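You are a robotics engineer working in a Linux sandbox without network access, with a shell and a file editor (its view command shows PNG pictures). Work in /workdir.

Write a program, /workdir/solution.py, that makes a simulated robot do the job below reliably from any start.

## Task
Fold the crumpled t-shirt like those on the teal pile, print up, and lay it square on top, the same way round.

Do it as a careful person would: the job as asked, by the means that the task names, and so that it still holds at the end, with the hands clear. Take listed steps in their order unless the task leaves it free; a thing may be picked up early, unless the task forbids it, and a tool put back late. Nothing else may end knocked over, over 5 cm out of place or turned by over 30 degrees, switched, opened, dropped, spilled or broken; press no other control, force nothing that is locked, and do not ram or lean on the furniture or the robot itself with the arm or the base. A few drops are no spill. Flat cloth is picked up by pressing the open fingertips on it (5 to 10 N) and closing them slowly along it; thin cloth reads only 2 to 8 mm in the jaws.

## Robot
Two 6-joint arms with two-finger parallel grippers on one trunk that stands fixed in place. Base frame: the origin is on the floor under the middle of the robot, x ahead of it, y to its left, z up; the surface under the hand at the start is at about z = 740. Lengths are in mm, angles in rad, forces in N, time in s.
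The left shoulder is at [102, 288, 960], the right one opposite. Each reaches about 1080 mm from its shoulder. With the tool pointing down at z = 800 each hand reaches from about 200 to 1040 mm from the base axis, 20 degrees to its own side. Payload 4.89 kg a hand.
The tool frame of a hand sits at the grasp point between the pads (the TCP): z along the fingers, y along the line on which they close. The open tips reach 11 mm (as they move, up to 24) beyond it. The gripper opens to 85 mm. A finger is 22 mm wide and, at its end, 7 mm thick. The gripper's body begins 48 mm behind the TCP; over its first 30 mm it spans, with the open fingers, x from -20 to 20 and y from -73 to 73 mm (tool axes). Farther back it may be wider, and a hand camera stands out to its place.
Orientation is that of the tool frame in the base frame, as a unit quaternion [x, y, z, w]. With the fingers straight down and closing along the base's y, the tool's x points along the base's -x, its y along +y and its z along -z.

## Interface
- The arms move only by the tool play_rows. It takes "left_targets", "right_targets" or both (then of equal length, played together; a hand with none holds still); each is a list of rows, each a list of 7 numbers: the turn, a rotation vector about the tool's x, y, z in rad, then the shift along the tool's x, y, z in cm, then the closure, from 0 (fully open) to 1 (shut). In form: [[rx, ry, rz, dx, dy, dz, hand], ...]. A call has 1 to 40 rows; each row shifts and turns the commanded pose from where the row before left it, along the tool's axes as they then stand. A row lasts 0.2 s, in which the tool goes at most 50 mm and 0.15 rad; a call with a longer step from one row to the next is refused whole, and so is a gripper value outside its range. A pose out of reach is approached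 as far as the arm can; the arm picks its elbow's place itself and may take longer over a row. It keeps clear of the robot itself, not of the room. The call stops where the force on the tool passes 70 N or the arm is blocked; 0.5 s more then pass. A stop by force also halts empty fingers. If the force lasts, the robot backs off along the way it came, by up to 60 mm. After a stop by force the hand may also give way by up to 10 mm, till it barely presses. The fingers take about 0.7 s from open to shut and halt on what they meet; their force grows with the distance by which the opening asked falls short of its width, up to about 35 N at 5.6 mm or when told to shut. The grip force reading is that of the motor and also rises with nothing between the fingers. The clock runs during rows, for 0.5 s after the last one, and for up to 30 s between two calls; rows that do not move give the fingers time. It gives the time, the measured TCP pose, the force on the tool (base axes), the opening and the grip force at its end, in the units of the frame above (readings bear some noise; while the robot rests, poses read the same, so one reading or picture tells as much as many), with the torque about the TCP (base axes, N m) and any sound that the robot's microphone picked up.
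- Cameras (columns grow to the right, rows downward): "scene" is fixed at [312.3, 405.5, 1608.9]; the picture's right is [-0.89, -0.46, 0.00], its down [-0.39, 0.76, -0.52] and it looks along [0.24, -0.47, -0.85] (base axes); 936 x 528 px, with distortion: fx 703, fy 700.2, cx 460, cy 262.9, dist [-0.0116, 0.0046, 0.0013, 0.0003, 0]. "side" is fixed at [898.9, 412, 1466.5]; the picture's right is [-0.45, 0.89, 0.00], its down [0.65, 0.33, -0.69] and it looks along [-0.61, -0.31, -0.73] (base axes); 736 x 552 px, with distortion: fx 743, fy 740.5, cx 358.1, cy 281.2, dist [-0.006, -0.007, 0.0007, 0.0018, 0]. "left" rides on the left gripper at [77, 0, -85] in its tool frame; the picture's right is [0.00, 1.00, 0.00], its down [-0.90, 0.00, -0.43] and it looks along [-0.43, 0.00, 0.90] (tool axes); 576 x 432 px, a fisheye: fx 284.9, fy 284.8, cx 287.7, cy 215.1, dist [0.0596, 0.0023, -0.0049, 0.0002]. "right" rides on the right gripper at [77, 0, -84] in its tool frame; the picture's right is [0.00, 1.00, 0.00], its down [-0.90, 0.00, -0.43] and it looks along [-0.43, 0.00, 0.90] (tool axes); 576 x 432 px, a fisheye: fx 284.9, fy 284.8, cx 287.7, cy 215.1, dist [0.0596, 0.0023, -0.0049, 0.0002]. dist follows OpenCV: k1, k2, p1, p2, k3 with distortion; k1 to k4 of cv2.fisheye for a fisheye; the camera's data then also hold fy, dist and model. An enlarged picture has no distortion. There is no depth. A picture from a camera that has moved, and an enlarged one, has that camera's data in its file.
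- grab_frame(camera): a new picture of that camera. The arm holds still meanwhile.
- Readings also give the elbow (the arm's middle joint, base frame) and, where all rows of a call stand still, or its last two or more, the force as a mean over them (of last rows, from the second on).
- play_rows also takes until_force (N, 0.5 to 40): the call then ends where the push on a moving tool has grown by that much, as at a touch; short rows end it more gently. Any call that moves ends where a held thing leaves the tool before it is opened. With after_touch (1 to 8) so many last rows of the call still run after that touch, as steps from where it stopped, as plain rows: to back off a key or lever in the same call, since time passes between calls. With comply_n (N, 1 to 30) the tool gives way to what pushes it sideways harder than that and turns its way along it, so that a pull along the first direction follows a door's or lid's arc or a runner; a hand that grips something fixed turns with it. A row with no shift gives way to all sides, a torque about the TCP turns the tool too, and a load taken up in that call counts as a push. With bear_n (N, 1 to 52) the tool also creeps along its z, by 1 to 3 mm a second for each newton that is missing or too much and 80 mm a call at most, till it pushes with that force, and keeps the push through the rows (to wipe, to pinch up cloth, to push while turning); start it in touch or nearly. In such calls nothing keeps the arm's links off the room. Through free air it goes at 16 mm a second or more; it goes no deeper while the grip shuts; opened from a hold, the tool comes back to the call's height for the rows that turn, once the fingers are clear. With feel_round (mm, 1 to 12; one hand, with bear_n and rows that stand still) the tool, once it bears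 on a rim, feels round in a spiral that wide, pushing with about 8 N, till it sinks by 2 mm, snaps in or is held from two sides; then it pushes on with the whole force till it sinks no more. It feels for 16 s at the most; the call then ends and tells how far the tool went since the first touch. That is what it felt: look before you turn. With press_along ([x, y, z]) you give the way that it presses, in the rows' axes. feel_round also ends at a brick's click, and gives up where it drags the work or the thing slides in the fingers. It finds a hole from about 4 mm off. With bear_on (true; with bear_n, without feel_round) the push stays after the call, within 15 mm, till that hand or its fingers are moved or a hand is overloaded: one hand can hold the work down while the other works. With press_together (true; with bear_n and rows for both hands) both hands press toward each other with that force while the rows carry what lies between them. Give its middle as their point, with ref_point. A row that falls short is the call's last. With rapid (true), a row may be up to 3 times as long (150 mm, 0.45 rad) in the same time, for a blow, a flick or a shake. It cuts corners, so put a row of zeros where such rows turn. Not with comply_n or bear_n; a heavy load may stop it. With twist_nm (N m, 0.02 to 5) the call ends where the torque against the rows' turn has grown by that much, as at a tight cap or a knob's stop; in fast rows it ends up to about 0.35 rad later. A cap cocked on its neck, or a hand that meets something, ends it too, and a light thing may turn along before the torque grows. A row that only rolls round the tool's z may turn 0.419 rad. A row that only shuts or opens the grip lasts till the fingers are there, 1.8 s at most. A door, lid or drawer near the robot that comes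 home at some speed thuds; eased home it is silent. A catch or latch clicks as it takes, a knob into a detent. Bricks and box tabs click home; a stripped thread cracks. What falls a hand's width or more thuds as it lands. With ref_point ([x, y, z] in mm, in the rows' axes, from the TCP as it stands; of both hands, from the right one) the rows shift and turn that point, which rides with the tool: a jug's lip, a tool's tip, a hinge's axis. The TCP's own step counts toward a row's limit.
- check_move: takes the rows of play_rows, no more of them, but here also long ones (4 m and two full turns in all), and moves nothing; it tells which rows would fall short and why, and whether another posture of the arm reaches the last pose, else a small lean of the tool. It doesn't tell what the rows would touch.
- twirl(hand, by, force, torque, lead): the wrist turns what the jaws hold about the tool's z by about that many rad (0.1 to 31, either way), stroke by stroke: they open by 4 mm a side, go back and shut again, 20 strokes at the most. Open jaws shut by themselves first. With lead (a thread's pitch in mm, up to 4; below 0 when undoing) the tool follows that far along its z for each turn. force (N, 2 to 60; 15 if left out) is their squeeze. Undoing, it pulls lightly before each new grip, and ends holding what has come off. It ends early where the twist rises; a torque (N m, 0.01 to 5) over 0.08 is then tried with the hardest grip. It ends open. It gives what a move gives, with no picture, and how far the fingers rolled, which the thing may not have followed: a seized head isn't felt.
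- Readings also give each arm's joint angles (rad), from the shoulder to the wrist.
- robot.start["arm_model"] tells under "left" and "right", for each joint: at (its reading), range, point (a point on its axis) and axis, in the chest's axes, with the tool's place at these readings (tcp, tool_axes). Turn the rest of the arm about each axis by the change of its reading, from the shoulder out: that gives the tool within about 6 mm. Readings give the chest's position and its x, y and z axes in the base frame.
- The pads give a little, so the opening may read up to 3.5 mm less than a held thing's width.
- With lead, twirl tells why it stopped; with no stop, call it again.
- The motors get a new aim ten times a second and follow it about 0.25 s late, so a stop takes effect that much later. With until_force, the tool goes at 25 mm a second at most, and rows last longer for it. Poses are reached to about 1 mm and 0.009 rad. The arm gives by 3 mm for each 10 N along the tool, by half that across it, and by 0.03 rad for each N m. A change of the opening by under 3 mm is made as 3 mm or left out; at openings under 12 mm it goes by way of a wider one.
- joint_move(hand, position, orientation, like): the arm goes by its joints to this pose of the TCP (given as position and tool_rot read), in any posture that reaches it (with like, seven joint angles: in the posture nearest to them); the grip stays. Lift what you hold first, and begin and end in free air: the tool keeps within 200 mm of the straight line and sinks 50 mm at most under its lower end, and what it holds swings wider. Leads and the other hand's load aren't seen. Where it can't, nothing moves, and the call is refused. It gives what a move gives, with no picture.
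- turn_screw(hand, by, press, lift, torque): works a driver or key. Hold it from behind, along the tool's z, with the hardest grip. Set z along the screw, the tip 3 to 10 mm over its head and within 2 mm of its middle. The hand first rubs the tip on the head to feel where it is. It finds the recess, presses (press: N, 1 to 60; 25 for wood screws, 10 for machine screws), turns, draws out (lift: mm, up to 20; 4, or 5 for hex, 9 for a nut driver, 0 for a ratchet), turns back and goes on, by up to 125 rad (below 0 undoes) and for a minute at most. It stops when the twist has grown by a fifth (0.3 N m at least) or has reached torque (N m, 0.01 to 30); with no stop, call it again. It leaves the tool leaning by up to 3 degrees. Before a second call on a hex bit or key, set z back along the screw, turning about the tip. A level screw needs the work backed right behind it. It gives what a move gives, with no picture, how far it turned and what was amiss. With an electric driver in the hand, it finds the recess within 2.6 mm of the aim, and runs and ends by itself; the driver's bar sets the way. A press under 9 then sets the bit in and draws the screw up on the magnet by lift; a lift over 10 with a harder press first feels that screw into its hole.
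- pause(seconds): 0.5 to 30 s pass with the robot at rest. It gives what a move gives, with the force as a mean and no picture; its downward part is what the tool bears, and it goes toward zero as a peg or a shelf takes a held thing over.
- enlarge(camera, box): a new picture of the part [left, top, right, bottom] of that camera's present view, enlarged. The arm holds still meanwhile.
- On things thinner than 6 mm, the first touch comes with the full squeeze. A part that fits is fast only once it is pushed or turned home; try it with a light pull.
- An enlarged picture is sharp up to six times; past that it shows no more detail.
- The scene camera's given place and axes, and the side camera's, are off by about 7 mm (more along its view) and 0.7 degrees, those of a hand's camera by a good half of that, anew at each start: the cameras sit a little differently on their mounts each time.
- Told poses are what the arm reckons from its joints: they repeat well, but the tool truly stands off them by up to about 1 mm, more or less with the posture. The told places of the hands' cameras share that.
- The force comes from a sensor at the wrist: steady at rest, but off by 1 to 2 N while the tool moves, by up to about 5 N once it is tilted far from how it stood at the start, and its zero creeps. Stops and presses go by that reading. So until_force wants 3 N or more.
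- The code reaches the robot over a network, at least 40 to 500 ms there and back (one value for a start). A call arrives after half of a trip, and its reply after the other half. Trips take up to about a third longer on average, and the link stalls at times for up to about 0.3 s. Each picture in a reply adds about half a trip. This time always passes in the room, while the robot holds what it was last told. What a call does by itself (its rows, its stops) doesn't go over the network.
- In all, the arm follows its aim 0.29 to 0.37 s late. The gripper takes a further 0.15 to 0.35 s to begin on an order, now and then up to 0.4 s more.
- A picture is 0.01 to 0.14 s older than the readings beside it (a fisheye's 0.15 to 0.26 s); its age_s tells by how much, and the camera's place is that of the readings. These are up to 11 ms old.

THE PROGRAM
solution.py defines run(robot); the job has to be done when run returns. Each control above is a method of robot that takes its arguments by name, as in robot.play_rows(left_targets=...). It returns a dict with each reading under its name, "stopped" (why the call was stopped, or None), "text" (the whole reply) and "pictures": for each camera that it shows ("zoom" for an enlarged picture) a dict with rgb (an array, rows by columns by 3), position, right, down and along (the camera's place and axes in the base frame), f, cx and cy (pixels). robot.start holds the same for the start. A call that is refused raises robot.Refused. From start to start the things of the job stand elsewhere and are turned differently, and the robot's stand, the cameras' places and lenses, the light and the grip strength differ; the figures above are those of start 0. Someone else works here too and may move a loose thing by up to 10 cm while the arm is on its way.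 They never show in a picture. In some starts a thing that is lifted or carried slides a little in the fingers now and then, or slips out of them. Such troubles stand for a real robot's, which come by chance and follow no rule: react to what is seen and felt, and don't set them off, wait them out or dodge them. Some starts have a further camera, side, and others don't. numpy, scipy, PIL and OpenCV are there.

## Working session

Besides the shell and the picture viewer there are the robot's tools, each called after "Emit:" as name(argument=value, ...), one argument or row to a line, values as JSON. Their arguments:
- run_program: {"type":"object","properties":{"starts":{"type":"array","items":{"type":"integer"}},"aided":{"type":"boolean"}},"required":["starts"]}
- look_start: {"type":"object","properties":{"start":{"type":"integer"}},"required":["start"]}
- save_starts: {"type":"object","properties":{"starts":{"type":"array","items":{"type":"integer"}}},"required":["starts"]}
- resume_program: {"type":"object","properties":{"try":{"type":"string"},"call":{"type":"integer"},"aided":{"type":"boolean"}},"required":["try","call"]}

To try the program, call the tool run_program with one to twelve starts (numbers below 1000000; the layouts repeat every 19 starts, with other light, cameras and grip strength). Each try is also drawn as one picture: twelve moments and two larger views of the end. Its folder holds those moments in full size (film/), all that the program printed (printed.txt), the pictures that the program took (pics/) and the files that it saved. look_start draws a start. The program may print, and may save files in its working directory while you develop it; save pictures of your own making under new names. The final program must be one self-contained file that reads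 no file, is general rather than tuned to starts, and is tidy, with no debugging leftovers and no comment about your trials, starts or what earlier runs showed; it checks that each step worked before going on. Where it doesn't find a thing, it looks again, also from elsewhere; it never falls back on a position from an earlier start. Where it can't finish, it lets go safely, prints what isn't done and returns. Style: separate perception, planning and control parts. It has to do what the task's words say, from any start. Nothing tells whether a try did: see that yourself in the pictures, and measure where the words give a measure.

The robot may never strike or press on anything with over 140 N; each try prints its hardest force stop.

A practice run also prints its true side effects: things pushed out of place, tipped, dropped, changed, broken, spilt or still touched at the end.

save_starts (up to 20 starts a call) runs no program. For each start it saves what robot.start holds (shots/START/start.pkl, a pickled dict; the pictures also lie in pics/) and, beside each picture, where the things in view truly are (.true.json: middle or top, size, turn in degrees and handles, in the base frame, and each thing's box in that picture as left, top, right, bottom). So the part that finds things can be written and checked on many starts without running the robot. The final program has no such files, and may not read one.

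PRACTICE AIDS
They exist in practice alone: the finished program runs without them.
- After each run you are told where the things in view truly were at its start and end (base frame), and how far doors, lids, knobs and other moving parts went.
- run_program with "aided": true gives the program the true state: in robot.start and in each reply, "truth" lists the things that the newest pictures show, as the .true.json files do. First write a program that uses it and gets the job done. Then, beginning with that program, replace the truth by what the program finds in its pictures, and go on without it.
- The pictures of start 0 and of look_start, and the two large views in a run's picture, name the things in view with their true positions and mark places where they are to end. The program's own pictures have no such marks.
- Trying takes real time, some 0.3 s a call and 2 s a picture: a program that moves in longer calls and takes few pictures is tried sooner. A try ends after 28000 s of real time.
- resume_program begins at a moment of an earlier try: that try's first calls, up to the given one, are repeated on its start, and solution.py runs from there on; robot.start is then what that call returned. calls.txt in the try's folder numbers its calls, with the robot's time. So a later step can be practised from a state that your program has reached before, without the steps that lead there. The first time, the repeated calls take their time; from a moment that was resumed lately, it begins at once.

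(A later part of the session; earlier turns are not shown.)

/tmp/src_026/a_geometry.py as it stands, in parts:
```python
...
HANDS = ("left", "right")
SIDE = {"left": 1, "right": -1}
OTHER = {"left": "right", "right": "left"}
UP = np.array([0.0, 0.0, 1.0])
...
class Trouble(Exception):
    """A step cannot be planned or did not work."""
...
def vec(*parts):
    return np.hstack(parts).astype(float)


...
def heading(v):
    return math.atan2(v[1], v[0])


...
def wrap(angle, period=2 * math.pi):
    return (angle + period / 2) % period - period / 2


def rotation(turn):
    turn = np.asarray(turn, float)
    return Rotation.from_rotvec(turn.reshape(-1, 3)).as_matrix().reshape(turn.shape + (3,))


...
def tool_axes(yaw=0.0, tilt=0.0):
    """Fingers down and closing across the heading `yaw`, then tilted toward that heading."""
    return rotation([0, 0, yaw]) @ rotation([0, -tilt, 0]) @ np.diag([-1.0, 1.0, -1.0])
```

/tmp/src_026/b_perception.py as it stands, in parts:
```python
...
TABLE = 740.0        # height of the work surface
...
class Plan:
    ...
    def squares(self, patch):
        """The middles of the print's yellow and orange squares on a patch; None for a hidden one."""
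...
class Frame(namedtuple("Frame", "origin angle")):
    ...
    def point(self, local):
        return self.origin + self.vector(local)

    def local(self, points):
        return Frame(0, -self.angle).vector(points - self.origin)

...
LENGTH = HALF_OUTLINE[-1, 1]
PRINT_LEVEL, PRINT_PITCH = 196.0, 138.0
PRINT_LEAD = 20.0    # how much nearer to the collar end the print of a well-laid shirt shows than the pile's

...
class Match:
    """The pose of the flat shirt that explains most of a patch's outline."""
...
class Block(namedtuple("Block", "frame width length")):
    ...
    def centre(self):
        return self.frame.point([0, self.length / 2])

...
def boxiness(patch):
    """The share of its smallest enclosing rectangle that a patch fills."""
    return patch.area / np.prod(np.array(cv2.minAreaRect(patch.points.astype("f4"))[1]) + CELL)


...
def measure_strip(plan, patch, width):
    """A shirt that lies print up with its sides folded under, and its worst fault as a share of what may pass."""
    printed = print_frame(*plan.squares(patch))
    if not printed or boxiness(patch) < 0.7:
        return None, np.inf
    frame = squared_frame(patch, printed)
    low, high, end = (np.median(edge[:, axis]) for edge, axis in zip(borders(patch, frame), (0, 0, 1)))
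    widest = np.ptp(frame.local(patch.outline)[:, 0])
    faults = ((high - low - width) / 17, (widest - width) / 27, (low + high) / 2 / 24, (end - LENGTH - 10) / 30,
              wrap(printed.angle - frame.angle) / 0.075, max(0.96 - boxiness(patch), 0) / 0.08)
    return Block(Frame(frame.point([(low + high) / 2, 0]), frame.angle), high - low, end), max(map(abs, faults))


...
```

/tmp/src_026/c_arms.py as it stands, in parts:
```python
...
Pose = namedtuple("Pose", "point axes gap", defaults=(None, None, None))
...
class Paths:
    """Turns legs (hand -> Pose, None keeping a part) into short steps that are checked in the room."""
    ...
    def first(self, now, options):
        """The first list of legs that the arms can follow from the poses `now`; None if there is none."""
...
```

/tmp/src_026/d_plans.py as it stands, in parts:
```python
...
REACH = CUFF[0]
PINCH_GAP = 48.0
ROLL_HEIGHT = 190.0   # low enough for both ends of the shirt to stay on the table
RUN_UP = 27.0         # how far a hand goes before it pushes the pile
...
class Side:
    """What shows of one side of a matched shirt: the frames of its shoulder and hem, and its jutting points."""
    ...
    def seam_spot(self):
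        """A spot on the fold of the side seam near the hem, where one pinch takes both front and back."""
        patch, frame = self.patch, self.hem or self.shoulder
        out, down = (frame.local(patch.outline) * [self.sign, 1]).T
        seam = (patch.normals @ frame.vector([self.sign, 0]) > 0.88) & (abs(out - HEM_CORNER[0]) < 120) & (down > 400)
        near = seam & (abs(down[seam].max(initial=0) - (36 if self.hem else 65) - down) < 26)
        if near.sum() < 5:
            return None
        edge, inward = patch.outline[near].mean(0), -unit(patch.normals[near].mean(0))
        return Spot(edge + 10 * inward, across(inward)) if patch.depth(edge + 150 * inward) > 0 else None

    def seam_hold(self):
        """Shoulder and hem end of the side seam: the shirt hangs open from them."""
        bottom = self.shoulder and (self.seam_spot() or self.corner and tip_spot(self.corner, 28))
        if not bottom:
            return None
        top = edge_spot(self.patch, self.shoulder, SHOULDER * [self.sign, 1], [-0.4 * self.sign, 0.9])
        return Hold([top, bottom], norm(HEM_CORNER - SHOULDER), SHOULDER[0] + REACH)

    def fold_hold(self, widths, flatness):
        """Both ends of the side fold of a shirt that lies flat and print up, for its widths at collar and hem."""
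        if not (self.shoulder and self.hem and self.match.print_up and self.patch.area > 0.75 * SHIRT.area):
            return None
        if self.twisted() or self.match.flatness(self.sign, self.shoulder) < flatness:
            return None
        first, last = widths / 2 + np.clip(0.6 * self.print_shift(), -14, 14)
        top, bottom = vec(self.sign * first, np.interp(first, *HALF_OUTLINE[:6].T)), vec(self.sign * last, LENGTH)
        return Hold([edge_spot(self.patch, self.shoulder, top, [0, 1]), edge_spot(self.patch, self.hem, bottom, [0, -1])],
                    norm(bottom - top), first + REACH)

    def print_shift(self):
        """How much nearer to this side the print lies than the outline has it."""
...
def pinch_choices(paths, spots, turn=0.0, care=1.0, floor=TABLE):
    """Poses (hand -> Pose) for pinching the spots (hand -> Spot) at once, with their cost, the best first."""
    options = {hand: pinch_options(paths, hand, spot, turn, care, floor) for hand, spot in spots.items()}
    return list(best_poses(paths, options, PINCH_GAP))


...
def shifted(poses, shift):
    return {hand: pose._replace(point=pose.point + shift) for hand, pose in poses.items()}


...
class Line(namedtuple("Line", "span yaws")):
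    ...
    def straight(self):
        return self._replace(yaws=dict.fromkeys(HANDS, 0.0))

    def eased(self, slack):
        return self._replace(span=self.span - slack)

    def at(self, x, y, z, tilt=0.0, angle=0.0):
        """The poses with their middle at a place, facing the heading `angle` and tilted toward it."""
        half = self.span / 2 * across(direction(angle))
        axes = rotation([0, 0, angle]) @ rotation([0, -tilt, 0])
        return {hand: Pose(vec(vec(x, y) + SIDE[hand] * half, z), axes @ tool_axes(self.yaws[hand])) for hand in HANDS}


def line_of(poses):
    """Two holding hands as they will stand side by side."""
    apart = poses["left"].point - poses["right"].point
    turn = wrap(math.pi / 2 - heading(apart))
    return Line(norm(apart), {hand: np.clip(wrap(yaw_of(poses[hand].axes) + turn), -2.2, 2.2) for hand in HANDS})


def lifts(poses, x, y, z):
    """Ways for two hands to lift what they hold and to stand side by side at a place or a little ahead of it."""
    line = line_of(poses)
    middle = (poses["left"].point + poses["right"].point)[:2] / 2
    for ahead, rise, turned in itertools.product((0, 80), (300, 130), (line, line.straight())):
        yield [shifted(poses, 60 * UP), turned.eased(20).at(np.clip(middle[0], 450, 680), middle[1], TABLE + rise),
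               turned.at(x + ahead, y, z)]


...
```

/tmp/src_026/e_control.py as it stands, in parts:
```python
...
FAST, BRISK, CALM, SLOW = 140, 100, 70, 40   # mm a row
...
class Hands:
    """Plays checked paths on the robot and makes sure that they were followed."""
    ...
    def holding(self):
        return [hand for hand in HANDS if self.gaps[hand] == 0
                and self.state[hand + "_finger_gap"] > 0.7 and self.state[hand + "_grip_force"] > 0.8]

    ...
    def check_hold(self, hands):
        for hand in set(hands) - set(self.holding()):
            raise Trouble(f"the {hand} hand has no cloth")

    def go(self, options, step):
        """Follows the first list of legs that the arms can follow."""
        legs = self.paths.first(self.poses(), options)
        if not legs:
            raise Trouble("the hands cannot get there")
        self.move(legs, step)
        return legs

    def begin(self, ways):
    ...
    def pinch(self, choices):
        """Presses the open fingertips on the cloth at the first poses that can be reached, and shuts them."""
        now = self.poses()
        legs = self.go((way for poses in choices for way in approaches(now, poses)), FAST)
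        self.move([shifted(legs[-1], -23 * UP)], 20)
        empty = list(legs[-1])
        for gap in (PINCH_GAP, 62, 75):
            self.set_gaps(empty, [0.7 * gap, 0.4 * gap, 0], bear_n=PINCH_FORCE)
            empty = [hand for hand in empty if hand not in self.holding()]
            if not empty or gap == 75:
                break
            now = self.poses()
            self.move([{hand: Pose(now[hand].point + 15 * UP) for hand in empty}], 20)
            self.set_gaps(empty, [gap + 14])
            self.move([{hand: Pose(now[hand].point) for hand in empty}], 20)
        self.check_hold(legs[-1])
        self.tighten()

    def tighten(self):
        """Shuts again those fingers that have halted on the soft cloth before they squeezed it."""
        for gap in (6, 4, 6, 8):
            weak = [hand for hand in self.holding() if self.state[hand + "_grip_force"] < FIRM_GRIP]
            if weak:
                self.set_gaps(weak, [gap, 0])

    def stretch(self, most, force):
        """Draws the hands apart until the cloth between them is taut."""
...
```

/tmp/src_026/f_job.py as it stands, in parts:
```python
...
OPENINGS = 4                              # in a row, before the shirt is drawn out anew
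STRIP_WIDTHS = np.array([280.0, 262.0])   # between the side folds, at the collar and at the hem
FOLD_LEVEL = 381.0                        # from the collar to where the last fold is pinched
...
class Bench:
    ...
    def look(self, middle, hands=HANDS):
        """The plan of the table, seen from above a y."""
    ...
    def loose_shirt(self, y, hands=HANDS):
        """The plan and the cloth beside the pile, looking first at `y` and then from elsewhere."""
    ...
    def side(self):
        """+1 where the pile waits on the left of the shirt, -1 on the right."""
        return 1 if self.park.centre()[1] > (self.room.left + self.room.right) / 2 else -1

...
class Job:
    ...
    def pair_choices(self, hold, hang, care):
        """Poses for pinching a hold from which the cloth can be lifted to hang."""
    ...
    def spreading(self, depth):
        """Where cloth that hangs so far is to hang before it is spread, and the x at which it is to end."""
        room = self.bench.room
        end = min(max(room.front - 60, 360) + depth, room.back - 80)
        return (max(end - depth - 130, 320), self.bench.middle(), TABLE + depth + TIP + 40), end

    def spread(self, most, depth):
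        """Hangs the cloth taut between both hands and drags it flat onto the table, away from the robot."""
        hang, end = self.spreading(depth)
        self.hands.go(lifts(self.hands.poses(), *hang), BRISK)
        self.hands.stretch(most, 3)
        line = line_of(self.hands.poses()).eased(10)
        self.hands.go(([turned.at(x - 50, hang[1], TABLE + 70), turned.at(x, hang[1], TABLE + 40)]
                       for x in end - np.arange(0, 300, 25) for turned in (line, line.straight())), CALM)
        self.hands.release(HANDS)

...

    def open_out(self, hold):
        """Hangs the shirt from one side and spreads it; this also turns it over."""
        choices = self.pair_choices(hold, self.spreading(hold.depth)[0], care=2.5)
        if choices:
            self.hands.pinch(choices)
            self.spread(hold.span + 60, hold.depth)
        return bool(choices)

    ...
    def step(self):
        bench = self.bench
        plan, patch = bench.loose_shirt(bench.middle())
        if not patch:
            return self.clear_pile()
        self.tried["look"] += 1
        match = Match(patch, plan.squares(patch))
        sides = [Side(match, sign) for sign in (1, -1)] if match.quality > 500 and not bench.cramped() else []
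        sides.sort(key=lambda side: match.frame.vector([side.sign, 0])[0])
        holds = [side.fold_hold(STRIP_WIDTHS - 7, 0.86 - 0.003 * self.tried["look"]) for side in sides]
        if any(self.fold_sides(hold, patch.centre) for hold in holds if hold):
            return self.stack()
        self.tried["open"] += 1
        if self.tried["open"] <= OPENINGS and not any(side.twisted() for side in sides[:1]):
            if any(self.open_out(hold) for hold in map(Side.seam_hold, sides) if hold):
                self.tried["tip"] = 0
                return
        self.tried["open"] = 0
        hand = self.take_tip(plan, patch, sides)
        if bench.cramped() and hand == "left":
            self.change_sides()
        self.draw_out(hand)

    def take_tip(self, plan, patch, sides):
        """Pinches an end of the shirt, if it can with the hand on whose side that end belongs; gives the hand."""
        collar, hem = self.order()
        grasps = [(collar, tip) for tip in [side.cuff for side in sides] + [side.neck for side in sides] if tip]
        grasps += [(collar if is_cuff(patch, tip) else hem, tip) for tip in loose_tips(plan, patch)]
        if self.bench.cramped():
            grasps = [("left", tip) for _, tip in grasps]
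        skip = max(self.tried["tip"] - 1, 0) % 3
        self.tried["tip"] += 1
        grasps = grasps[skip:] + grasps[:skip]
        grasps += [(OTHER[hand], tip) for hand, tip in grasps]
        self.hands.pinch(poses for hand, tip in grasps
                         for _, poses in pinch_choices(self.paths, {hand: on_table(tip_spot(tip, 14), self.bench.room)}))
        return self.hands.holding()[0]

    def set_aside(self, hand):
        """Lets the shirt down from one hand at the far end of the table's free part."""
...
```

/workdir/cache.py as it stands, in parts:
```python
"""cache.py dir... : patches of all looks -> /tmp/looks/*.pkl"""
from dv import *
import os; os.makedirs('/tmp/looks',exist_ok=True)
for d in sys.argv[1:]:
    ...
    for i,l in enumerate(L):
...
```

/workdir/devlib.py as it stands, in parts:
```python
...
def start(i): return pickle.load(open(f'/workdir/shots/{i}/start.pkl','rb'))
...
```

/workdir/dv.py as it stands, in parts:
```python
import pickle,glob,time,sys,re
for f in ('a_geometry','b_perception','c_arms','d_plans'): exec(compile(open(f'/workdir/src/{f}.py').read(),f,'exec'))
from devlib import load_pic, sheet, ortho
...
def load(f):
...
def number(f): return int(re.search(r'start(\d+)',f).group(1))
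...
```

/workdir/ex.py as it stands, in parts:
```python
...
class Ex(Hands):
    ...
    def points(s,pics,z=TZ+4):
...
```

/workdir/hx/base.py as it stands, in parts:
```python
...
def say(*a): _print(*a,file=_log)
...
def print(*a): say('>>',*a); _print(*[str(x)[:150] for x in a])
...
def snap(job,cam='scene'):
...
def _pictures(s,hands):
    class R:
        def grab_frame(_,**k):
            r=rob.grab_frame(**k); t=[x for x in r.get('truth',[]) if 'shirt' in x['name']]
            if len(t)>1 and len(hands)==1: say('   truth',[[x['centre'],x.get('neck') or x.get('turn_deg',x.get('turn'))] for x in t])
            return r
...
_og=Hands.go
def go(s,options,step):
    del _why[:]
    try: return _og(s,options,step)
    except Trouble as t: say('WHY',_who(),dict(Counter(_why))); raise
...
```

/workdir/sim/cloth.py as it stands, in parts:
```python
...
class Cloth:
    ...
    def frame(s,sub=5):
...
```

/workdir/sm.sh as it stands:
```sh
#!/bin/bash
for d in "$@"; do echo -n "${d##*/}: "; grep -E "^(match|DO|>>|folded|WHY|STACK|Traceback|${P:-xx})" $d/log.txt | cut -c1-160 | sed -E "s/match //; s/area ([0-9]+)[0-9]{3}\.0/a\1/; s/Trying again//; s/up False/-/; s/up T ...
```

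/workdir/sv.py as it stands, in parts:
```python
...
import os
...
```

View /workdir/v/a.png

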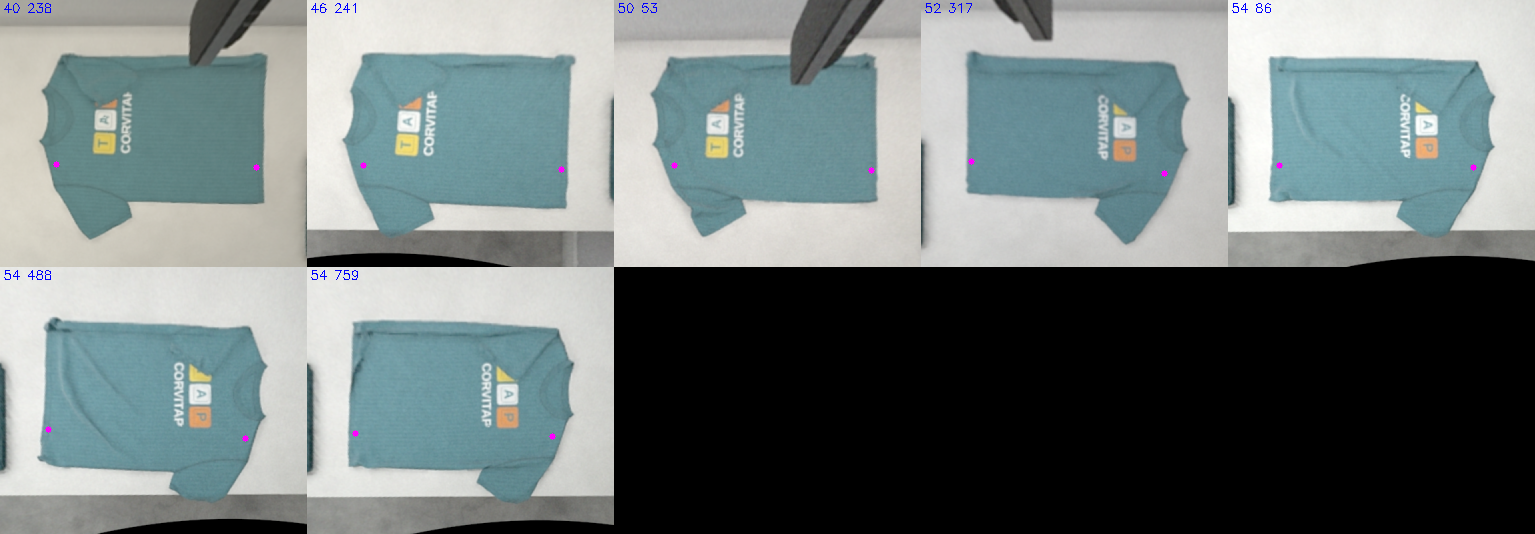

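```bash
cd /workdir; export OMP_NUM_THREADS=1; cat ed.py; python3 - <<'EOF'
import re
def sub(f,a,b):
    f='/workdir/src/'+f; s=open(f).read(); assert s.count(a)==1,(f,a,s.count(a)); open(f,'w').write(s.replace(a,b))
# perception
sub('b_perception.py','PRINT_LEAD = 20.0 ','PRINT_LEAD = 16.0 ')
sub('b_perception.py','''    widest = np.ptp(frame.local(patch.outline)[:, 0])
    faults = ((high - low - width) / 17, (widest - width) / 27, (low + high) / 2 / 24, (end - LENGTH - 10) / 30,
              wrap(printed.angle - frame.angle) / 0.075, max(0.96 - boxiness(patch), 0) / 0.08)
''','''    points = frame.local(patch.outline) - [(low + high) / 2, 0]
    collar = np.array([min(points[side * points[:, 0] > 15], key=lambda point: point[1]) for side in (1, -1)])
    faults = ((high - low - width) / 17, (np.ptp(points[:, 0]) - width) / 27, (low + high) / 2 / 26, (end - LENGTH - 10) / 30,
              wrap(printed.angle - frame.angle) / 0.075, max(0.96 - boxiness(patch), 0) / 0.08,
              collar[:, 0].mean() / 26, (collar[:, 1].min() - 4) / 19)
''')
# plans
sub('d_plans.py','''        near = seam & (abs(down[seam].max(initial=0) - (36 if self.hem else 65) - down) < 26)
        if near.sum() < 5:
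''','''        end = down[seam].max(initial=0)
        near = seam & (abs(end - (36 if self.hem else 65) - down) < 26)
        if near.sum() < 5 or end < LENGTH - 75:
''')
sub('d_plans.py','''    def fold_hold(self, widths, flatness):
        """Both ends of the side fold of a shirt that lies flat and print up, for its widths at collar and hem."""''','''    def fold_hold(self, flatness):
        """Both ends of the side fold of a shirt that lies flat and print up."""''')
sub('d_plans.py','''        first, last = widths / 2 + np.clip(0.6 * self.print_shift(), -14, 14)
''','''        first, last = FOLD_LINE + [0, np.clip(0.6 * self.print_shift(), -14, 14)]
''')
sub('d_plans.py','''PINCH_GAP = 48.0
''','''FOLD_LINE = np.array([134.0, 128.0])   # from the middle of the shirt, at the collar and at the hem
PINCH_GAP = 48.0
''')
sub('d_plans.py','''        return {hand: Pose(vec(vec(x, y) + SIDE[hand] * half, z), axes @ tool_axes(self.yaws[hand])) for hand in HANDS}
''','''        return {hand: Pose(vec(vec(x, y) + SIDE[hand] * half, z), axes @ tool_axes(self.yaws[hand])) for hand in HANDS}

    def steep(self, x, y, z, low, slope, lean):
        """The poses with the hand `low` at the height z and leaning out of the way of the cloth above it."""
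        high, run = OTHER[low], self.span / 2 * math.cos(slope)
        return {low: Pose(vec(x, y + SIDE[low] * run, z), rotation([SIDE[high] * lean, 0, 0]) @ tool_axes(self.yaws[low])),
                high: Pose(vec(x, y + SIDE[high] * run, z + self.span * math.sin(slope)), tool_axes(self.yaws[high]))}
''')
sub('d_plans.py','''def lifts(poses, x, y, z):
    """Ways for two hands to lift what they hold and to stand side by side at a place or a little ahead of it."""
    line = line_of(poses)
    middle = (poses["left"].point + poses["right"].point)[:2] / 2
    for ahead, rise, turned in itertools.product((0, 80), (300, 130), (line, line.straight())):
        yield [shifted(poses, 60 * UP), turned.eased(20).at(np.clip(middle[0], 450, 680), middle[1], TABLE + rise),
               turned.at(x + ahead, y, z)]
''','''def lifts(poses, x, y, z, low=None):
    """Ways for two hands to lift what they hold and to stand side by side at a place or a little ahead of it.

    Where a hand is named to stay `low`, the other one first rises above it: a flap on the cloth then slides off."""
    line = line_of(poses)
    middle = np.clip((poses["left"].point + poses["right"].point)[:2] / 2, [450, -np.inf], [680, np.inf])
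    lines = line, line.straight()
    if low:
        for slope, lean, turned in itertools.product((1.3, 1.05), (0.8, 0.45), lines):
            yield [shifted(poses, 30 * UP), turned.eased(5).steep(*middle, TABLE + 220, low, slope, lean), turned.at(x, y, z)]
    for ahead, rise, turned in itertools.product((0, 80), (300, 130), lines):
        yield [shifted(poses, 60 * UP), turned.eased(20).at(*middle, TABLE + rise), turned.at(x + ahead, y, z)]
''')
# control
sub('e_control.py','''    def go(self, options, step):
        """Follows the first list of legs that the arms can follow."""
        legs = self.paths.first(self.poses(), options)
        if not legs:
            raise Trouble("the hands cannot get there")
        self.move(legs, step)
        return legs
''','''    def go(self, options, step, halt=False):
        """Follows the first list of legs that the arms can follow; with `halt`, they rest before the last one."""
        legs = self.paths.first(self.poses(), options)
        if not legs:
            raise Trouble("the hands cannot get there")
        for part in (legs[:-1], legs[-1:]) if halt else (legs,):
            self.move(part, step)
        return legs
''')
sub('e_control.py','''        self.check_hold(legs[-1])
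        self.tighten()
''','''        self.tighten()
        self.check_hold(legs[-1])
''')
# job
sub('f_job.py','STRIP_WIDTHS = np.array([280.0, 262.0])','STRIP_WIDTHS = np.array([286.0, 262.0])')
sub('f_job.py','''    def spread(self, most, depth):''','''    def spread(self, most, depth, low=None):''')
sub('f_job.py','''        self.hands.go(lifts(self.hands.poses(), *hang), BRISK)
        self.hands.stretch(most, 3)''','''        self.hands.go(lifts(self.hands.poses(), *hang, low), BRISK, halt=bool(low))
        self.hands.stretch(most, 3)''')
sub('f_job.py','''    def open_out(self, hold):
        """Hangs the shirt from one side and spreads it; this also turns it over."""
        choices = self.pair_choices(hold, self.spreading(hold.depth)[0], care=2.5)
        if choices:
            self.hands.pinch(choices)
            self.spread(hold.span + 60, hold.depth)
''','''    def open_out(self, side):
        """Hangs the shirt from one side and spreads it; this also turns it over."""
        hold = side.seam_hold()
        choices = hold and self.pair_choices(hold, self.spreading(hold.depth)[0], care=2.5)
        if choices:
            self.hands.pinch(choices)
            self.spread(hold.span + 60, hold.depth, None if side.hem else self.order()[1])
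''')
sub('f_job.py','side.fold_hold(STRIP_WIDTHS - 7, 0.86','side.fold_hold(0.86')
sub('f_job.py','''            if any(self.open_out(hold) for hold in map(Side.seam_hold, sides) if hold):
                self.tried["tip"] = 0
                return
''','''            if any(map(self.open_out, sides)):
                return
''')
sub('f_job.py','''        grasps = [(collar, tip) for tip in [side.cuff for side in sides] + [side.neck for side in sides] if tip]
''','''        grasps = [(collar, side.cuff) for side in sides if side.cuff]
        grasps += [(hem, side.corner) for side in sides if side.hem and side.corner]
        grasps += [(collar, side.neck) for side in sides if side.neck]
''')
sub('f_job.py','''        skip = max(self.tried["tip"] - 1, 0) % 3
        self.tried["tip"] += 1
        grasps = grasps[skip:] + grasps[:skip]
''','''        missed = self.tried["tip"] % 4
        self.tried["tip"] += 1
        grasps = grasps[missed:] + grasps[:missed]
''')
sub('f_job.py','''        return self.hands.holding()[0]

    def set_aside''','''        self.tried["tip"] = 0
        return self.hands.holding()[0]

    def set_aside''')
EOF
cat > hx/cap.py <<'EOF'
CAP,REAL=330,2400
def _capped(name):
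    o=getattr(Job,name)
    def f(s,*a):
        if not s.stacked and (s.hands.state['clock']>CAP or _time.time()-_t0>REAL):
            if name=='step':
                b=s.bench; plan,patch=b.loose_shirt(b.middle()); patch and Match(patch,plan.squares(patch))
            raise SystemExit
        return o(s,*a)
    setattr(Job,name,f)
_capped('step'); _capped('recover')
_omv=Hands.move
def move(s,legs,step,**o):
    _omv(s,legs,step,**o); p=s.poses(); names=[f.name for f in _tb.extract_stack()]
    if 'open_out' in names and 'spread' in names:
        if abs(p['left'].point[2]-p['right'].point[2])>250: s._steep=1; say('DO steep'); snap(type('J',(),{'hands':s}))
        elif getattr(s,'_steep',0): s._steep=0; snap(type('J',(),{'hands':s}))
Hands.move=move
_run=run
def run(robot):
    try: _run(robot)
    except SystemExit: say('>> capped')
EOF
sed -i 's/^def go(s,options,step):/def go(s,options,step,**k):/; s/try: return _og(s,options,step)/try: return _og(s,options,step,**k)/' hx/base.py
sed -i "s/\[\[x\['centre'\],x.get('neck') or x.get('turn_deg',x.get('turn'))\] for x in t\]/[[x['centre'],x.get('neck'),x.get('corners')] for x in t]/" hx/base.py
python3 mk.py cap; cat > t7.py <<'EOF'
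from dv import *
st=pickle.load(open('shots/0/start.pkl','rb'))
for d in sys.argv[1:]:
    L=open(d+'/log.txt').read().split('\n'); mir='DO change_sides' in L; tag=d.split('/')[-1]; out=[]
    paths=Paths(pickle.load(open(f'shots/{number(d)%19}/start.pkl','rb')))
    for i,l in enumerate(L):
        if l!='DO open_out' or 'pinch' not in L[i+1]: continue
        n=next(int(re.match(r'#(\d+)',L[j]).group(1)) for j in range(i,0,-1) if "pictures ('left', 'right')" in L[j])
        dd,p,m,sides=look(f'/tmp/looks/{tag}_{n:03d}.pkl'); room=paths.room=load(f'{d}/p{n:03d}.pkl')[1]
        order=HANDS[::-1] if mir else HANDS; s=next((s for s in sides if s.seam_hold()),None)
        if not s: out.append(f'{n}:none'); continue
        if s.hem: continue
        hold=s.seam_hold(); spots=dict(zip(order,hold.spots)); turn=wrap(math.pi/2-heading(spots['left'].point-spots['right'].point))
        ch=pinch_choices(paths,spots,turn,2.5)
        if not ch: out.append(f'{n}:noch'); continue
        poses={h:q._replace(gap=0) for h,q in ch[0][1].items()}; depth=hold.depth
        edge=room.pile.centre()[1]+(-180 if mir else 180); r,lft=(room.right,edge) if mir else (edge,room.left)
        end=min(max(room.front-60,360)+depth,room.back-80); hang=(max(end-depth-130,320),np.clip(0,r+410,lft-400),TABLE+depth+64)
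        k=next((k for k,legs in enumerate(lifts(poses,*hang,order[1])) if paths.first(poses,[legs])),None); out.append(f'{n}:{k}')
    print(tag,out)
EOF
python3 t7.py runs/026_start*
```

```text
def sub(p,*pairs):
    p='/workdir/'+p; s=open(p).read()
    for a,b in zip(pairs[::2],pairs[1::2]):
        assert s.count(a)==1,(p,a,s.count(a)); s=s.replace(a,b)
    open(p,'w').write(s)
def between(p,a,b,new):
    p='/workdir/'+p; s=open(p).read(); i=s.index(a); j=s.index(b,i+1) if b else len(s)
    open(p,'w').write(s[:i]+new+s[j:])
026_start40 ['49:noch', '105:0', '134:0', '163:none', '204:0']
026_start46 ['85:0', '136:noch', '206:0']
026_start50 ['31:0']
026_start52 ['94:noch', '133:0', '185:0', '196:none', '207:0', '252:0', '304:0']
026_start54 ['64:0', '203:noch', '221:0', '232:none', '244:none', '255:0', '285:0', '315:0', '366:noch', '402:noch', '465:0', '736:0']
```

```bash
cd /workdir; export OMP_NUM_THREADS=1; (timeout 150 python3 loc.py solution.py q 0 > /tmp/q0.txt 2>&1 &) ; timeout 150 python3 loc.py solution.py q 5 > /tmp/q5.txt 2>&1; tail -3 /tmp/q0.txt /tmp/q5.txt | cut -c1-250; W=400 ./sm.sh loc/q*; python3 co.py runs/026_start* | cut -c1-50
```

```text
q_start0_0: 231 - a54 [] [c, ];draw_out;1027 UP a172 [0.79] [shc, ];open_out;919 - a270 [] [sc, c];open_out;steep;1425 UP a286 [] [sc, hc];open_out;steep;865 - a258 [0.68] [shc, hc];open_out;1509 UP a284 [] [sc, hc];draw_out;1175 - a218 [] [sc, s];open_out;steep;1298 UP a276 [] [sc, c];open_out;steep;1035 - a266 [] [sc, hc];open_out;steep;1025 UP a247 [] [sc, hc];open_out;steep;790 - a242 [] [sc, hc];draw_out

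q_start5_5: 291 - a50 [] [, hc];draw_out;715 - a172 [] [s, s];open_out;draw_out;996 UP a201 [] [sc, s];open_out;steep;1182 - a281 [0.62] [shc, hc];draw_out;1570 UP a212 [] [sc, s];open_out;steep;951 - a272 [0.58] [shc, c];draw_out;1597 UP a216 [] [sc, s];open_out;steep;958 - a270 [0.59] [shc, c];draw_out;1546 UP a225 [] [sc, s];open_out;steep;790 - a242 [0.57] [shc, hc];open_out;1259 UP a269 [] [s, hc];open_o

026_start40 250 flaw 0.44 w 265 wtop 264 print far
026_start46 253 flaw 0.79 w 271 wtop 267 print far
026_start50 69 flaw 0.57 w 274 wtop 274 print far 
026_start52 330 flaw 0.94 w 262 wtop 252 print far
026_start54 98 flaw 0.65 w 264 wtop 262 print far 
026_start54 500 flaw 1.23 w 264 wtop 258 print far
026_start54 772 flaw 0.99 w 259 wtop 258 print far
tail: option used in invalid context -- 3
```

Emit:
run_program(
  starts=[41,42,44,45,49,51],
  aided=true,
)

```text
start 41: the program ran to its end; ended at 228 s after 119 calls; force stops 0; side effects: none; picture: runs/027_start41/film.png
truly, at the start (base frame, mm): teal t-shirt middle [571.0, 191.0, 781.0], its own corners (two of the hem, then the upper outer ends) [[440.0, 248.0, 742.0], [573.0, 209.0, 741.0], [478.0, 123.0, 743.0], [510.0, 276.0, 741.0]], the middle of its top edge [710.0, 169.0, 749.0], 13% lying open; folded teal t-shirt middle [452.0, -324.0, 769.0], turned -89.0 degrees; folded teal t-shirt middle [469.0, -319.0, 749.0], turned -91.0 degrees
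truly, at the end (base frame, mm): teal t-shirt middle [419.0, -330.0, 789.0], its own corners (two of the hem, then the upper outer ends) [[529.0, -266.0, 789.0], [541.0, -391.0, 787.0], [498.0, -289.0, 784.0], [501.0, -393.0, 793.0]], the middle of its top edge [615.0, -336.0, 781.0], 32% lying open; folded teal t-shirt middle [445.0, -322.0, 769.0], turned -90.0 degrees; folded teal t-shirt middle [461.0, -324.0, 749.0], turned -90.0 degrees

start 42: the program ran to its end; ended at 315 s after 126 calls; force stops 0; side effects: none; picture: runs/027_start42/film.png
truly, at the start (base frame, mm): teal t-shirt middle [738.0, 65.0, 781.0], its own corners (two of the hem, then the upper outer ends) [[600.0, 103.0, 742.0], [737.0, 84.0, 741.0], [655.0, -15.0, 743.0], [665.0, 141.0, 741.0]], the middle of its top edge [878.0, 62.0, 749.0], 13% lying open
truly, at the end (base frame, mm): teal t-shirt middle [730.0, 97.0, 744.0], its own corners (two of the hem, then the upper outer ends) [[520.0, -255.0, 742.0], [921.0, -242.0, 750.0], [791.0, 257.0, 749.0], [401.0, 274.0, 741.0]], the middle of its top edge [757.0, 399.0, 742.0], 86% lying open

start 44: the program ran to its end; ended at 348 s after 159 calls; force stops 0; side effects: none; picture: runs/027_start44/film.png
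truly, at the start (base frame, mm): teal t-shirt middle [700.0, 162.0, 781.0], its own corners (two of the hem, then the upper outer ends) [[572.0, 225.0, 742.0], [703.0, 180.0, 741.0], [604.0, 99.0, 743.0], [643.0, 250.0, 741.0]], the middle of its top edge [837.0, 133.0, 749.0], 13% lying open
truly, at the end (base frame, mm): teal t-shirt middle [573.0, 356.0, 747.0], its own corners (two of the hem, then the upper outer ends) [[507.0, 5.0, 742.0], [633.0, 8.0, 742.0], [521.0, 526.0, 741.0], [623.0, 531.0, 749.0]], the middle of its top edge [565.0, 658.0, 742.0], 54% lying open; folded teal t-shirt middle [652.0, -424.0, 769.0], turned -89.0 degrees; folded teal t-shirt middle [669.0, -419.0, 749.0], turned -91.0 degrees
Trying again: a move was stopped: stopped in row 4 (right hand): the arm was blocked; the commanded pose is now the measured one.
Trying again: a move was stopped: stopped in row 4 (right hand): the arm was blocked; the commanded pose is now the measured one.

start 45: the program ran to its end; ended at 314 s after 162 calls; force stops 0; side effects: none; picture: runs/027_start45/film.png
truly, at the start (base frame, mm): teal t-shirt middle [765.0, 75.0, 781.0], its own corners (two of the hem, then the upper outer ends) [[631.0, 124.0, 742.0], [766.0, 94.0, 741.0], [677.0, 1.0, 743.0], [699.0, 156.0, 741.0]], the middle of its top edge [905.0, 61.0, 749.0], 13% lying open
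truly, at the end (base frame, mm): teal t-shirt middle [672.0, 235.0, 777.0], its own corners (two of the hem, then the upper outer ends) [[707.0, 234.0, 859.0], [644.0, 372.0, 742.0], [548.0, 187.0, 741.0], [713.0, 190.0, 777.0]], the middle of its top edge [685.0, 126.0, 744.0], 13% lying open
Looking again: that is not the pile.
Looking again: the pile's print is not in view.
Trying again: the sides are not folded neatly.
Trying again: the left hand has no cloth.

start 49: the program ran to its end; ended at 333 s after 160 calls; force stops 0; side effects: none; picture: runs/027_start49/film.png
truly, at the start (base frame, mm): teal t-shirt middle [678.0, 38.0, 781.0], its own corners (two of the hem, then the upper outer ends) [[552.0, 105.0, 742.0], [681.0, 56.0, 741.0], [579.0, -22.0, 743.0], [624.0, 128.0, 741.0]], the middle of its top edge [814.0, 3.0, 749.0], 13% lying open; folded teal t-shirt middle [602.0, -574.0, 769.0], turned -89.0 degrees; folded teal t-shirt middle [619.0, -569.0, 749.0], turned -91.0 degrees
truly, at the end (base frame, mm): teal t-shirt middle [792.0, 9.0, 755.0], its own corners (two of the hem, then the upper outer ends) [[596.0, 141.0, 742.0], [846.0, 375.0, 742.0], [819.0, 143.0, 758.0], [746.0, -252.0, 741.0]], the middle of its top edge [789.0, -149.0, 772.0], 38% lying open
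Trying again: the shirt does not lie square on the pile.

start 51: the program ran to its end; ended at 353 s after 157 calls; force stops 0; side effects: none; picture: runs/027_start51/film.png
truly, at the start (base frame, mm): teal t-shirt middle [623.0, 32.0, 781.0], its own corners (two of the hem, then the upper outer ends) [[483.0, 58.0, 742.0], [621.0, 50.0, 741.0], [548.0, -55.0, 743.0], [544.0, 101.0, 741.0]], the middle of its top edge [763.0, 42.0, 749.0], 13% lying open
truly, at the end (base frame, mm): teal t-shirt middle [761.0, 113.0, 749.0], its own corners (two of the hem, then the upper outer ends) [[630.0, -130.0, 742.0], [769.0, -243.0, 742.0], [558.0, 143.0, 745.0], [764.0, 353.0, 741.0]], the middle of its top edge [722.0, 322.0, 754.0], 51% lying open
Trying again: the sides are not folded neatly.
```

```bash
cd /workdir; export OMP_NUM_THREADS=1; W=1100 ./sm.sh runs/027_start*; python3 cache.py runs/027_start* >/dev/null; S=4.6 C=10 python3 sv.py runs/027_start*; grep -B3 -A3 "blocked" runs/027_start44/log.txt | cut -c1-260 | head -30
```

```text
027_start41: 245 - a41 [] [hc, ];draw_out;684 - a139 [] [sc, ];open_out;steep;1019 - a288 [0.74] [shc, hc];open_out;1513 UP a303 [1.0] [shc, hc];fold_sides;folded [537. 399.] 181.9 w 273 W 286 l 685 off 2 skew -1.9 box 0.93 flaw 0.45;slide;turn;roll;STACK 0.68 print [-7. -8.] -1.5 box [-159. -194.] [145. 199.] W 304 pile [289. 358.] jut [4, 7, 3];turn;slide;STACK 0.7 print [-7. -8.] -1.5 box [-160. -194.] [145. 199.] W 305 pile [289. 358.] jut [3, 5, 3];

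027_start42: 251 - a41 [] [hc, ];draw_out;524 - a168 [] [c, c];open_out;draw_out;428 - a164 [] [c, s];draw_out;732 UP a189 [] [sc, ];open_out;steep;780 - a251 [0.61] [shc, hc];draw_out;1621 UP a212 [] [sc, s];open_out;steep;784 - a259 [0.6] [shc, hc];open_out;1634 UP a290 [0.99] [shc, hc];>> capped;

027_start44: 271 - a38 [] [, hc];draw_out;502 - a124 [] [hc, c];open_out;draw_out;1135 - a229 [] [sc, s];open_out;steep;1450 UP a290 [0.86] [shc, hc];fold_sides;folded [580. 344.] 181.4 w 270 W 283 l 685 off 9 skew -1.4 box 0.93 flaw 0.55;slide;WHY fetch/slide_pile {right arm would touch the room: 18};>> : a move was stopped: stopped in row 4 (right hand): the arm was blocked; the commanded pose is now the measured one.;clear;slide;748 UP a179 [] [hc, ];open_out;draw_out;711 UP a172 [0.34] [shc, ];open_out;1128 - a258 [0.96] [shc, hc];open_out;1643 UP a291 [0.99] [shc, hc];fold_sides;folded [574. 336.] -179.3 w 278 W 286 l 683 off 8 skew -0.1 box 0.94 flaw 0.44;slide;WHY fetch/slide_pile {right arm would touch the room: 18};>> : a move was stopped: stopped in row 4 (right hand): the arm was blocked; the commanded pose is now the measured one.;>> capped;

027_start45: >> Looking again: that is not the pile.;>> Looking again: the piles print is not in view.;248 - a40 [] [hc, ];draw_out;734 - a190 [] [hc, c];open_out;draw_out;477 - a169 [] [c, s];draw_out;1229 UP a226 [] [sc, s];open_out;steep;1049 - a272 [0.75] [shc, hc];open_out;1477 UP a288 [0.91] [shc, hc];fold_sides;>> : the sides are not folded neatly.;629 - a172 [0.17] [shc, ];open_out;972 - a196 [0.82] [shc, ];draw_out;>> : the left hand has no cloth.;set_aside;286 - a40 [] [, hc];>> capped;

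027_start49: 254 - a40 [] [, hc];draw_out;1462 UP a226 [] [sc, s];open_out;steep;1191 - a287 [0.83] [shc, hc];open_out;1614 UP a294 [1.0] [shc, hc];fold_sides;folded [521. 281.] -178.5 w 277 W 284 l 684 off 2 skew -0.2 box 0.95 flaw 0.35;slide;turn;roll;STACK 1.08 print [-21. -24.] -0.8 box [-167. -195.] [136. 182.] W 302 pile [282. 354.] jut [4, 4, 3];>> : the shirt does not lie square on the pile.;clear;set_aside;turn;slide;233 - a48 [] [, ];draw_out;532 - a121 [] [c, hc];>> capped;

027_start51: 245 - a42 [] [, ];draw_out;345 - a100 [] [, c];draw_out;1507 UP a232 [] [s, sc];open_out;draw_out;1173 - a247 [] [hc, hc];open_out;draw_out;1138 - a220 [] [sc, s];open_out;steep;1628 UP a283 [0.99] [shc, hc];fold_sides;folded [525. 275.] -180.0 w 280 W 294 l 682 off 15 skew 6.2 box 0.92 flaw 1.44;>> : the sides are not folded neatly.;821 UP a180 [] [hc, ];open_out;draw_out;447 - a170 [] [hc, c];draw_out;503 - a169 [] [hc, c];>> capped;

#81 pictures ['right']
pile [ 647. -423.] 90.3 moved [-1.  0.]
DO slide_pile
#82 fetch_pile/slide_pile n4 real 1447 clk 184.8 stopped in row 4 (right hand): the arm was blocked; the commanded pose r[650, -595, 907] F[0.0, 0.3, 0.2] gap 85.2 gf 0.1
     ['the right forearm leant on something, up to 47 N', 'stops so far: 1']
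WHY fetch_pile/slide_pile {'right arm would touch the room': 18}
>> Trying again: a move was stopped: stopped in row 4 (right hand): the arm was blocked; the commanded pose is now the measured one.
#83 let_go/release n1 real 1450 clk 188.5  l[482, 450, 1320] F[-0.3, -0.3, 0.0] gap 48.4 gf 0.0 r[650, -595, 907] F[0.2, 0.1, -0.2] gap 48.4 gf 0.0
     ['stops so far: 1']
#84 let_go/release n3 real 1451 clk 190.1  l[479, 449, 1430] F[0.1, -0.2, -0.3] gap 48.4 gf 0.0 r[651, -591, 1016] F[0.0, 0.2, -0.1] gap 48.4 gf 0.0
--
#155 pictures ['right']
pile [ 647. -422.] 90.5 moved [0. 0.]
DO slide_pile
#156 fetch_pile/slide_pile n4 real 2442 clk 347.3 stopped in row 4 (right hand): the arm was blocked; the commanded pose r[650, -593, 905] F[0.7, -0.1, 0.1] gap 85.2 gf 0.1
     ['the right forearm leant on something, up to 56 N', 'stops so far: 2']
WHY fetch_pile/slide_pile {'right arm would touch the room': 18}
>> Trying again: a move was stopped: stopped in row 4 (right hand): the arm was blocked; the commanded pose is now the measured one.
>> cappedTraceback (most recent call last):
  File "/workdir/cache.py", line 11, in <module>
    plan=Plan(ps,(room.front-12,room.right),(room.back,room.left)); pp=plan.patches(room.pile.distance(plan.grid)>30)
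                  ^^^^^^^^^^
AttributeError: 'NoneType' object has no attribute 'front'
```

View /workdir/v/a.png

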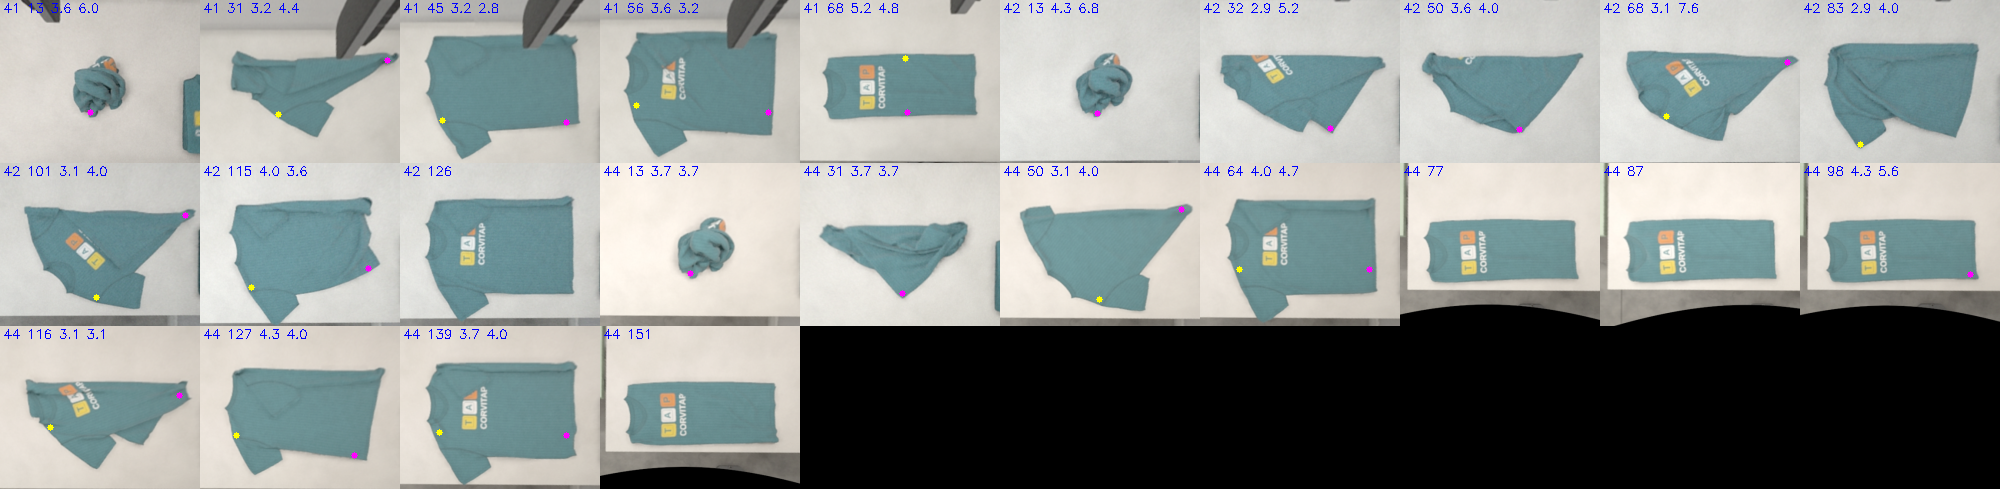

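```bash
cd /workdir; export OMP_NUM_THREADS=1; sed -i 's/^    plan=Plan(ps,(room.front/    if room is None: continue\n    plan=Plan(ps,(room.front/' cache.py; cat cache.py | head -14; grep "^room" runs/027_start*/log.txt; sed -n 1,60p src/c_arms.py; grep -n "" runs/027_start44/calls.txt | sed -n 80,85p | cut -c1-600; ls runs/027_start44/film
```

```text
"""cache.py dir... : patches of all looks -> /tmp/looks/*.pkl"""
from dv import *
import os; os.makedirs('/tmp/looks',exist_ok=True)
for d in sys.argv[1:]:
    L=open(d+'/log.txt').read().split('\n')
    for i,l in enumerate(L):
        if "pictures ('left', 'right')" not in l or i<8: continue
        n=int(re.match(r'#(\d+)',l).group(1)); f=f'/tmp/looks/{d.split("/")[-1]}_{n:03d}.pkl'
        if os.path.exists(f) or n<11: continue
        ps,room=load(f'{d}/p{n:03d}.pkl')
        plan=Plan(ps,(room.front-12,room.right),(room.back,room.left)); pp=plan.patches(room.pile.distance(plan.grid)>30)
        if not pp: continue
        p=pp[0]; c=p.centre; S=2.; xr=(c[0]-400,c[0]+400); yr=(c[1]-460,c[1]+460)
        im=ortho(ps[np.argmin([norm(q['position'][:2]-c) for q in ps])],744,xr,yr,S,False); im=(255*(im/255.)**.6).astype('u1')
runs/027_start41/log.txt:room [ 154.  985. -593.  877.  740.] pile [ 443. -332.] 90.6 [289. 358.] 767
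runs/027_start42/log.txt:room [ 397. 1189. -785.  664.  740.] pile [ 646. -527.] 89.9 [278. 353.] 769
runs/027_start44/log.txt:room [ 394. 1195. -710.  766.  740.] pile [ 646. -422.] 90.3 [283. 353.] 773
runs/027_start45/log.txt:room [ 490. 1264. -788.  658.  740.] pile [ 741. -528.] 90.8 [280. 353.] 765
runs/027_start49/log.txt:room [ 343. 1141. -836.  622.  740.] pile [ 596. -576.] 90.4 [282. 354.] 771
runs/027_start51/log.txt:room [ 253. 1054. -854.  601.  740.] pile [ 501. -585.] 90.3 [282. 356.] 774

# --------------------------------------------------------------------------
# Planning: arm paths
# --------------------------------------------------------------------------

Pose = namedtuple("Pose", "point axes gap", defaults=(None, None, None))


class Arm:
    """Closed-form model of one arm: its joint angles and a chain of spheres round its links."""

    HAND_SPHERES = np.array([[0, 52, -55, 20], [0, -52, -55, 20], [80, 0, -100, 20],
                             [0, 0, -110, 45], [0, 0, -175, 45], [0, 0, -242, 55]], float)
    RADII = np.r_[[65] * 4, [58] * 2, [45] * 4, [55] * 2, HAND_SPHERES[:, 3]]

    def __init__(self, start, hand):
        model = start["arm_model"][hand]
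        real = norm(np.array(model["axis"])) > 0.5
        points, axes = np.array(model["point"])[real], np.array(model["axis"])[real]
        links = norm(np.cross(np.diff(points, axis=0), axes[1]))
        self.side = SIDE[hand]
        self.limits = np.array(model["range"])[real]
        self.base = np.array(start["chest position"]) + points[0] @ np.array(start["chest axes"])
        self.upper, self.fore = links[1], links[2]
        self.offset = abs((points[4] - points[0]) @ axes[1])
        self.wrist = abs((points[5] - points[4]) @ axes[4])
        self.hand = (model["tcp"] - points[4]) @ model["tool_axes"][2]

    def _wrist(self, point, axes):
        """The arm's plane (outward, sideways), the wrist's offset and the forearm's end."""
        fingers = axes[..., 2]
        centre = point - self.hand * fingers - self.base
        radius = np.maximum(norm(centre[..., :2]), self.offset + 1)
        pan = np.arctan2(centre[..., 1], centre[..., 0]) + self.side * np.arcsin(self.offset / radius)
        outward = np.stack([np.cos(pan), np.sin(pan), 0 * pan], -1)
        sideways = np.cross(UP, outward)
        link = unit(np.cross(fingers, sideways))
        end = centre - self.wrist * link + self.side * self.offset * sideways
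        return pan, outward, sideways, link, end

    def slack(self, point, axes):
        """How much farther the arm could stretch at these poses."""
        return self.upper + self.fore - norm(self._wrist(point, axes)[-1])

    def solve(self, point, axes):
        """Joint angles, sphere centres and whether the pose is reached, for any number of poses."""
        pan, outward, sideways, link, end = self._wrist(point, axes)
        span = norm(end)
        elbow = np.arccos(np.clip((span ** 2 - self.upper ** 2 - self.fore ** 2)
                                  / (2 * self.upper * self.fore), -1, 1))
        lift = (np.arctan2(dot(end, outward), end[..., 2])
                - np.arctan2(self.fore * np.sin(elbow), self.upper + self.fore * np.cos(elbow)))
        bend = lift + elbow - np.arctan2(-link[..., 2], dot(link, outward))
        swing = np.arccos(np.clip(-self.side * dot(axes[..., 2], sideways), -1, 1))
        roll = -self.side * np.arctan2(dot(np.cross(-link, axes[..., 0]), axes[..., 2]),
                                       dot(-link, axes[..., 0]))
        joints = np.stack([-self.side * pan, lift, elbow, bend, swing, roll], -1)
        reached = (np.all((joints > self.limits[:, 0] + 0.04) & (joints < self.limits[:, 1] - 0.04), -1)
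                   & (span < self.upper + self.fore - 6) & (span > 175) & (np.sin(swing) > 0.25))
        upper = self.upper * (np.sin(lift)[..., None] * outward + np.cos(lift)[..., None] * UP)
80:80 180.2 s grab_frame
81:81 181.9 s play_rows
82:82 182.3 s grab_frame
83:83 184.8 s play_rows
84:84 186.7 s pause
85:85 188.5 s play_rows
00_0s.png
01_18s.png
02_43s.png
03_64s.png
04_95s.png
05_115s.png
06_136s.png
07_164s.png
08_203s.png
09_239s.png
10_298s.png
11_348s.png
```

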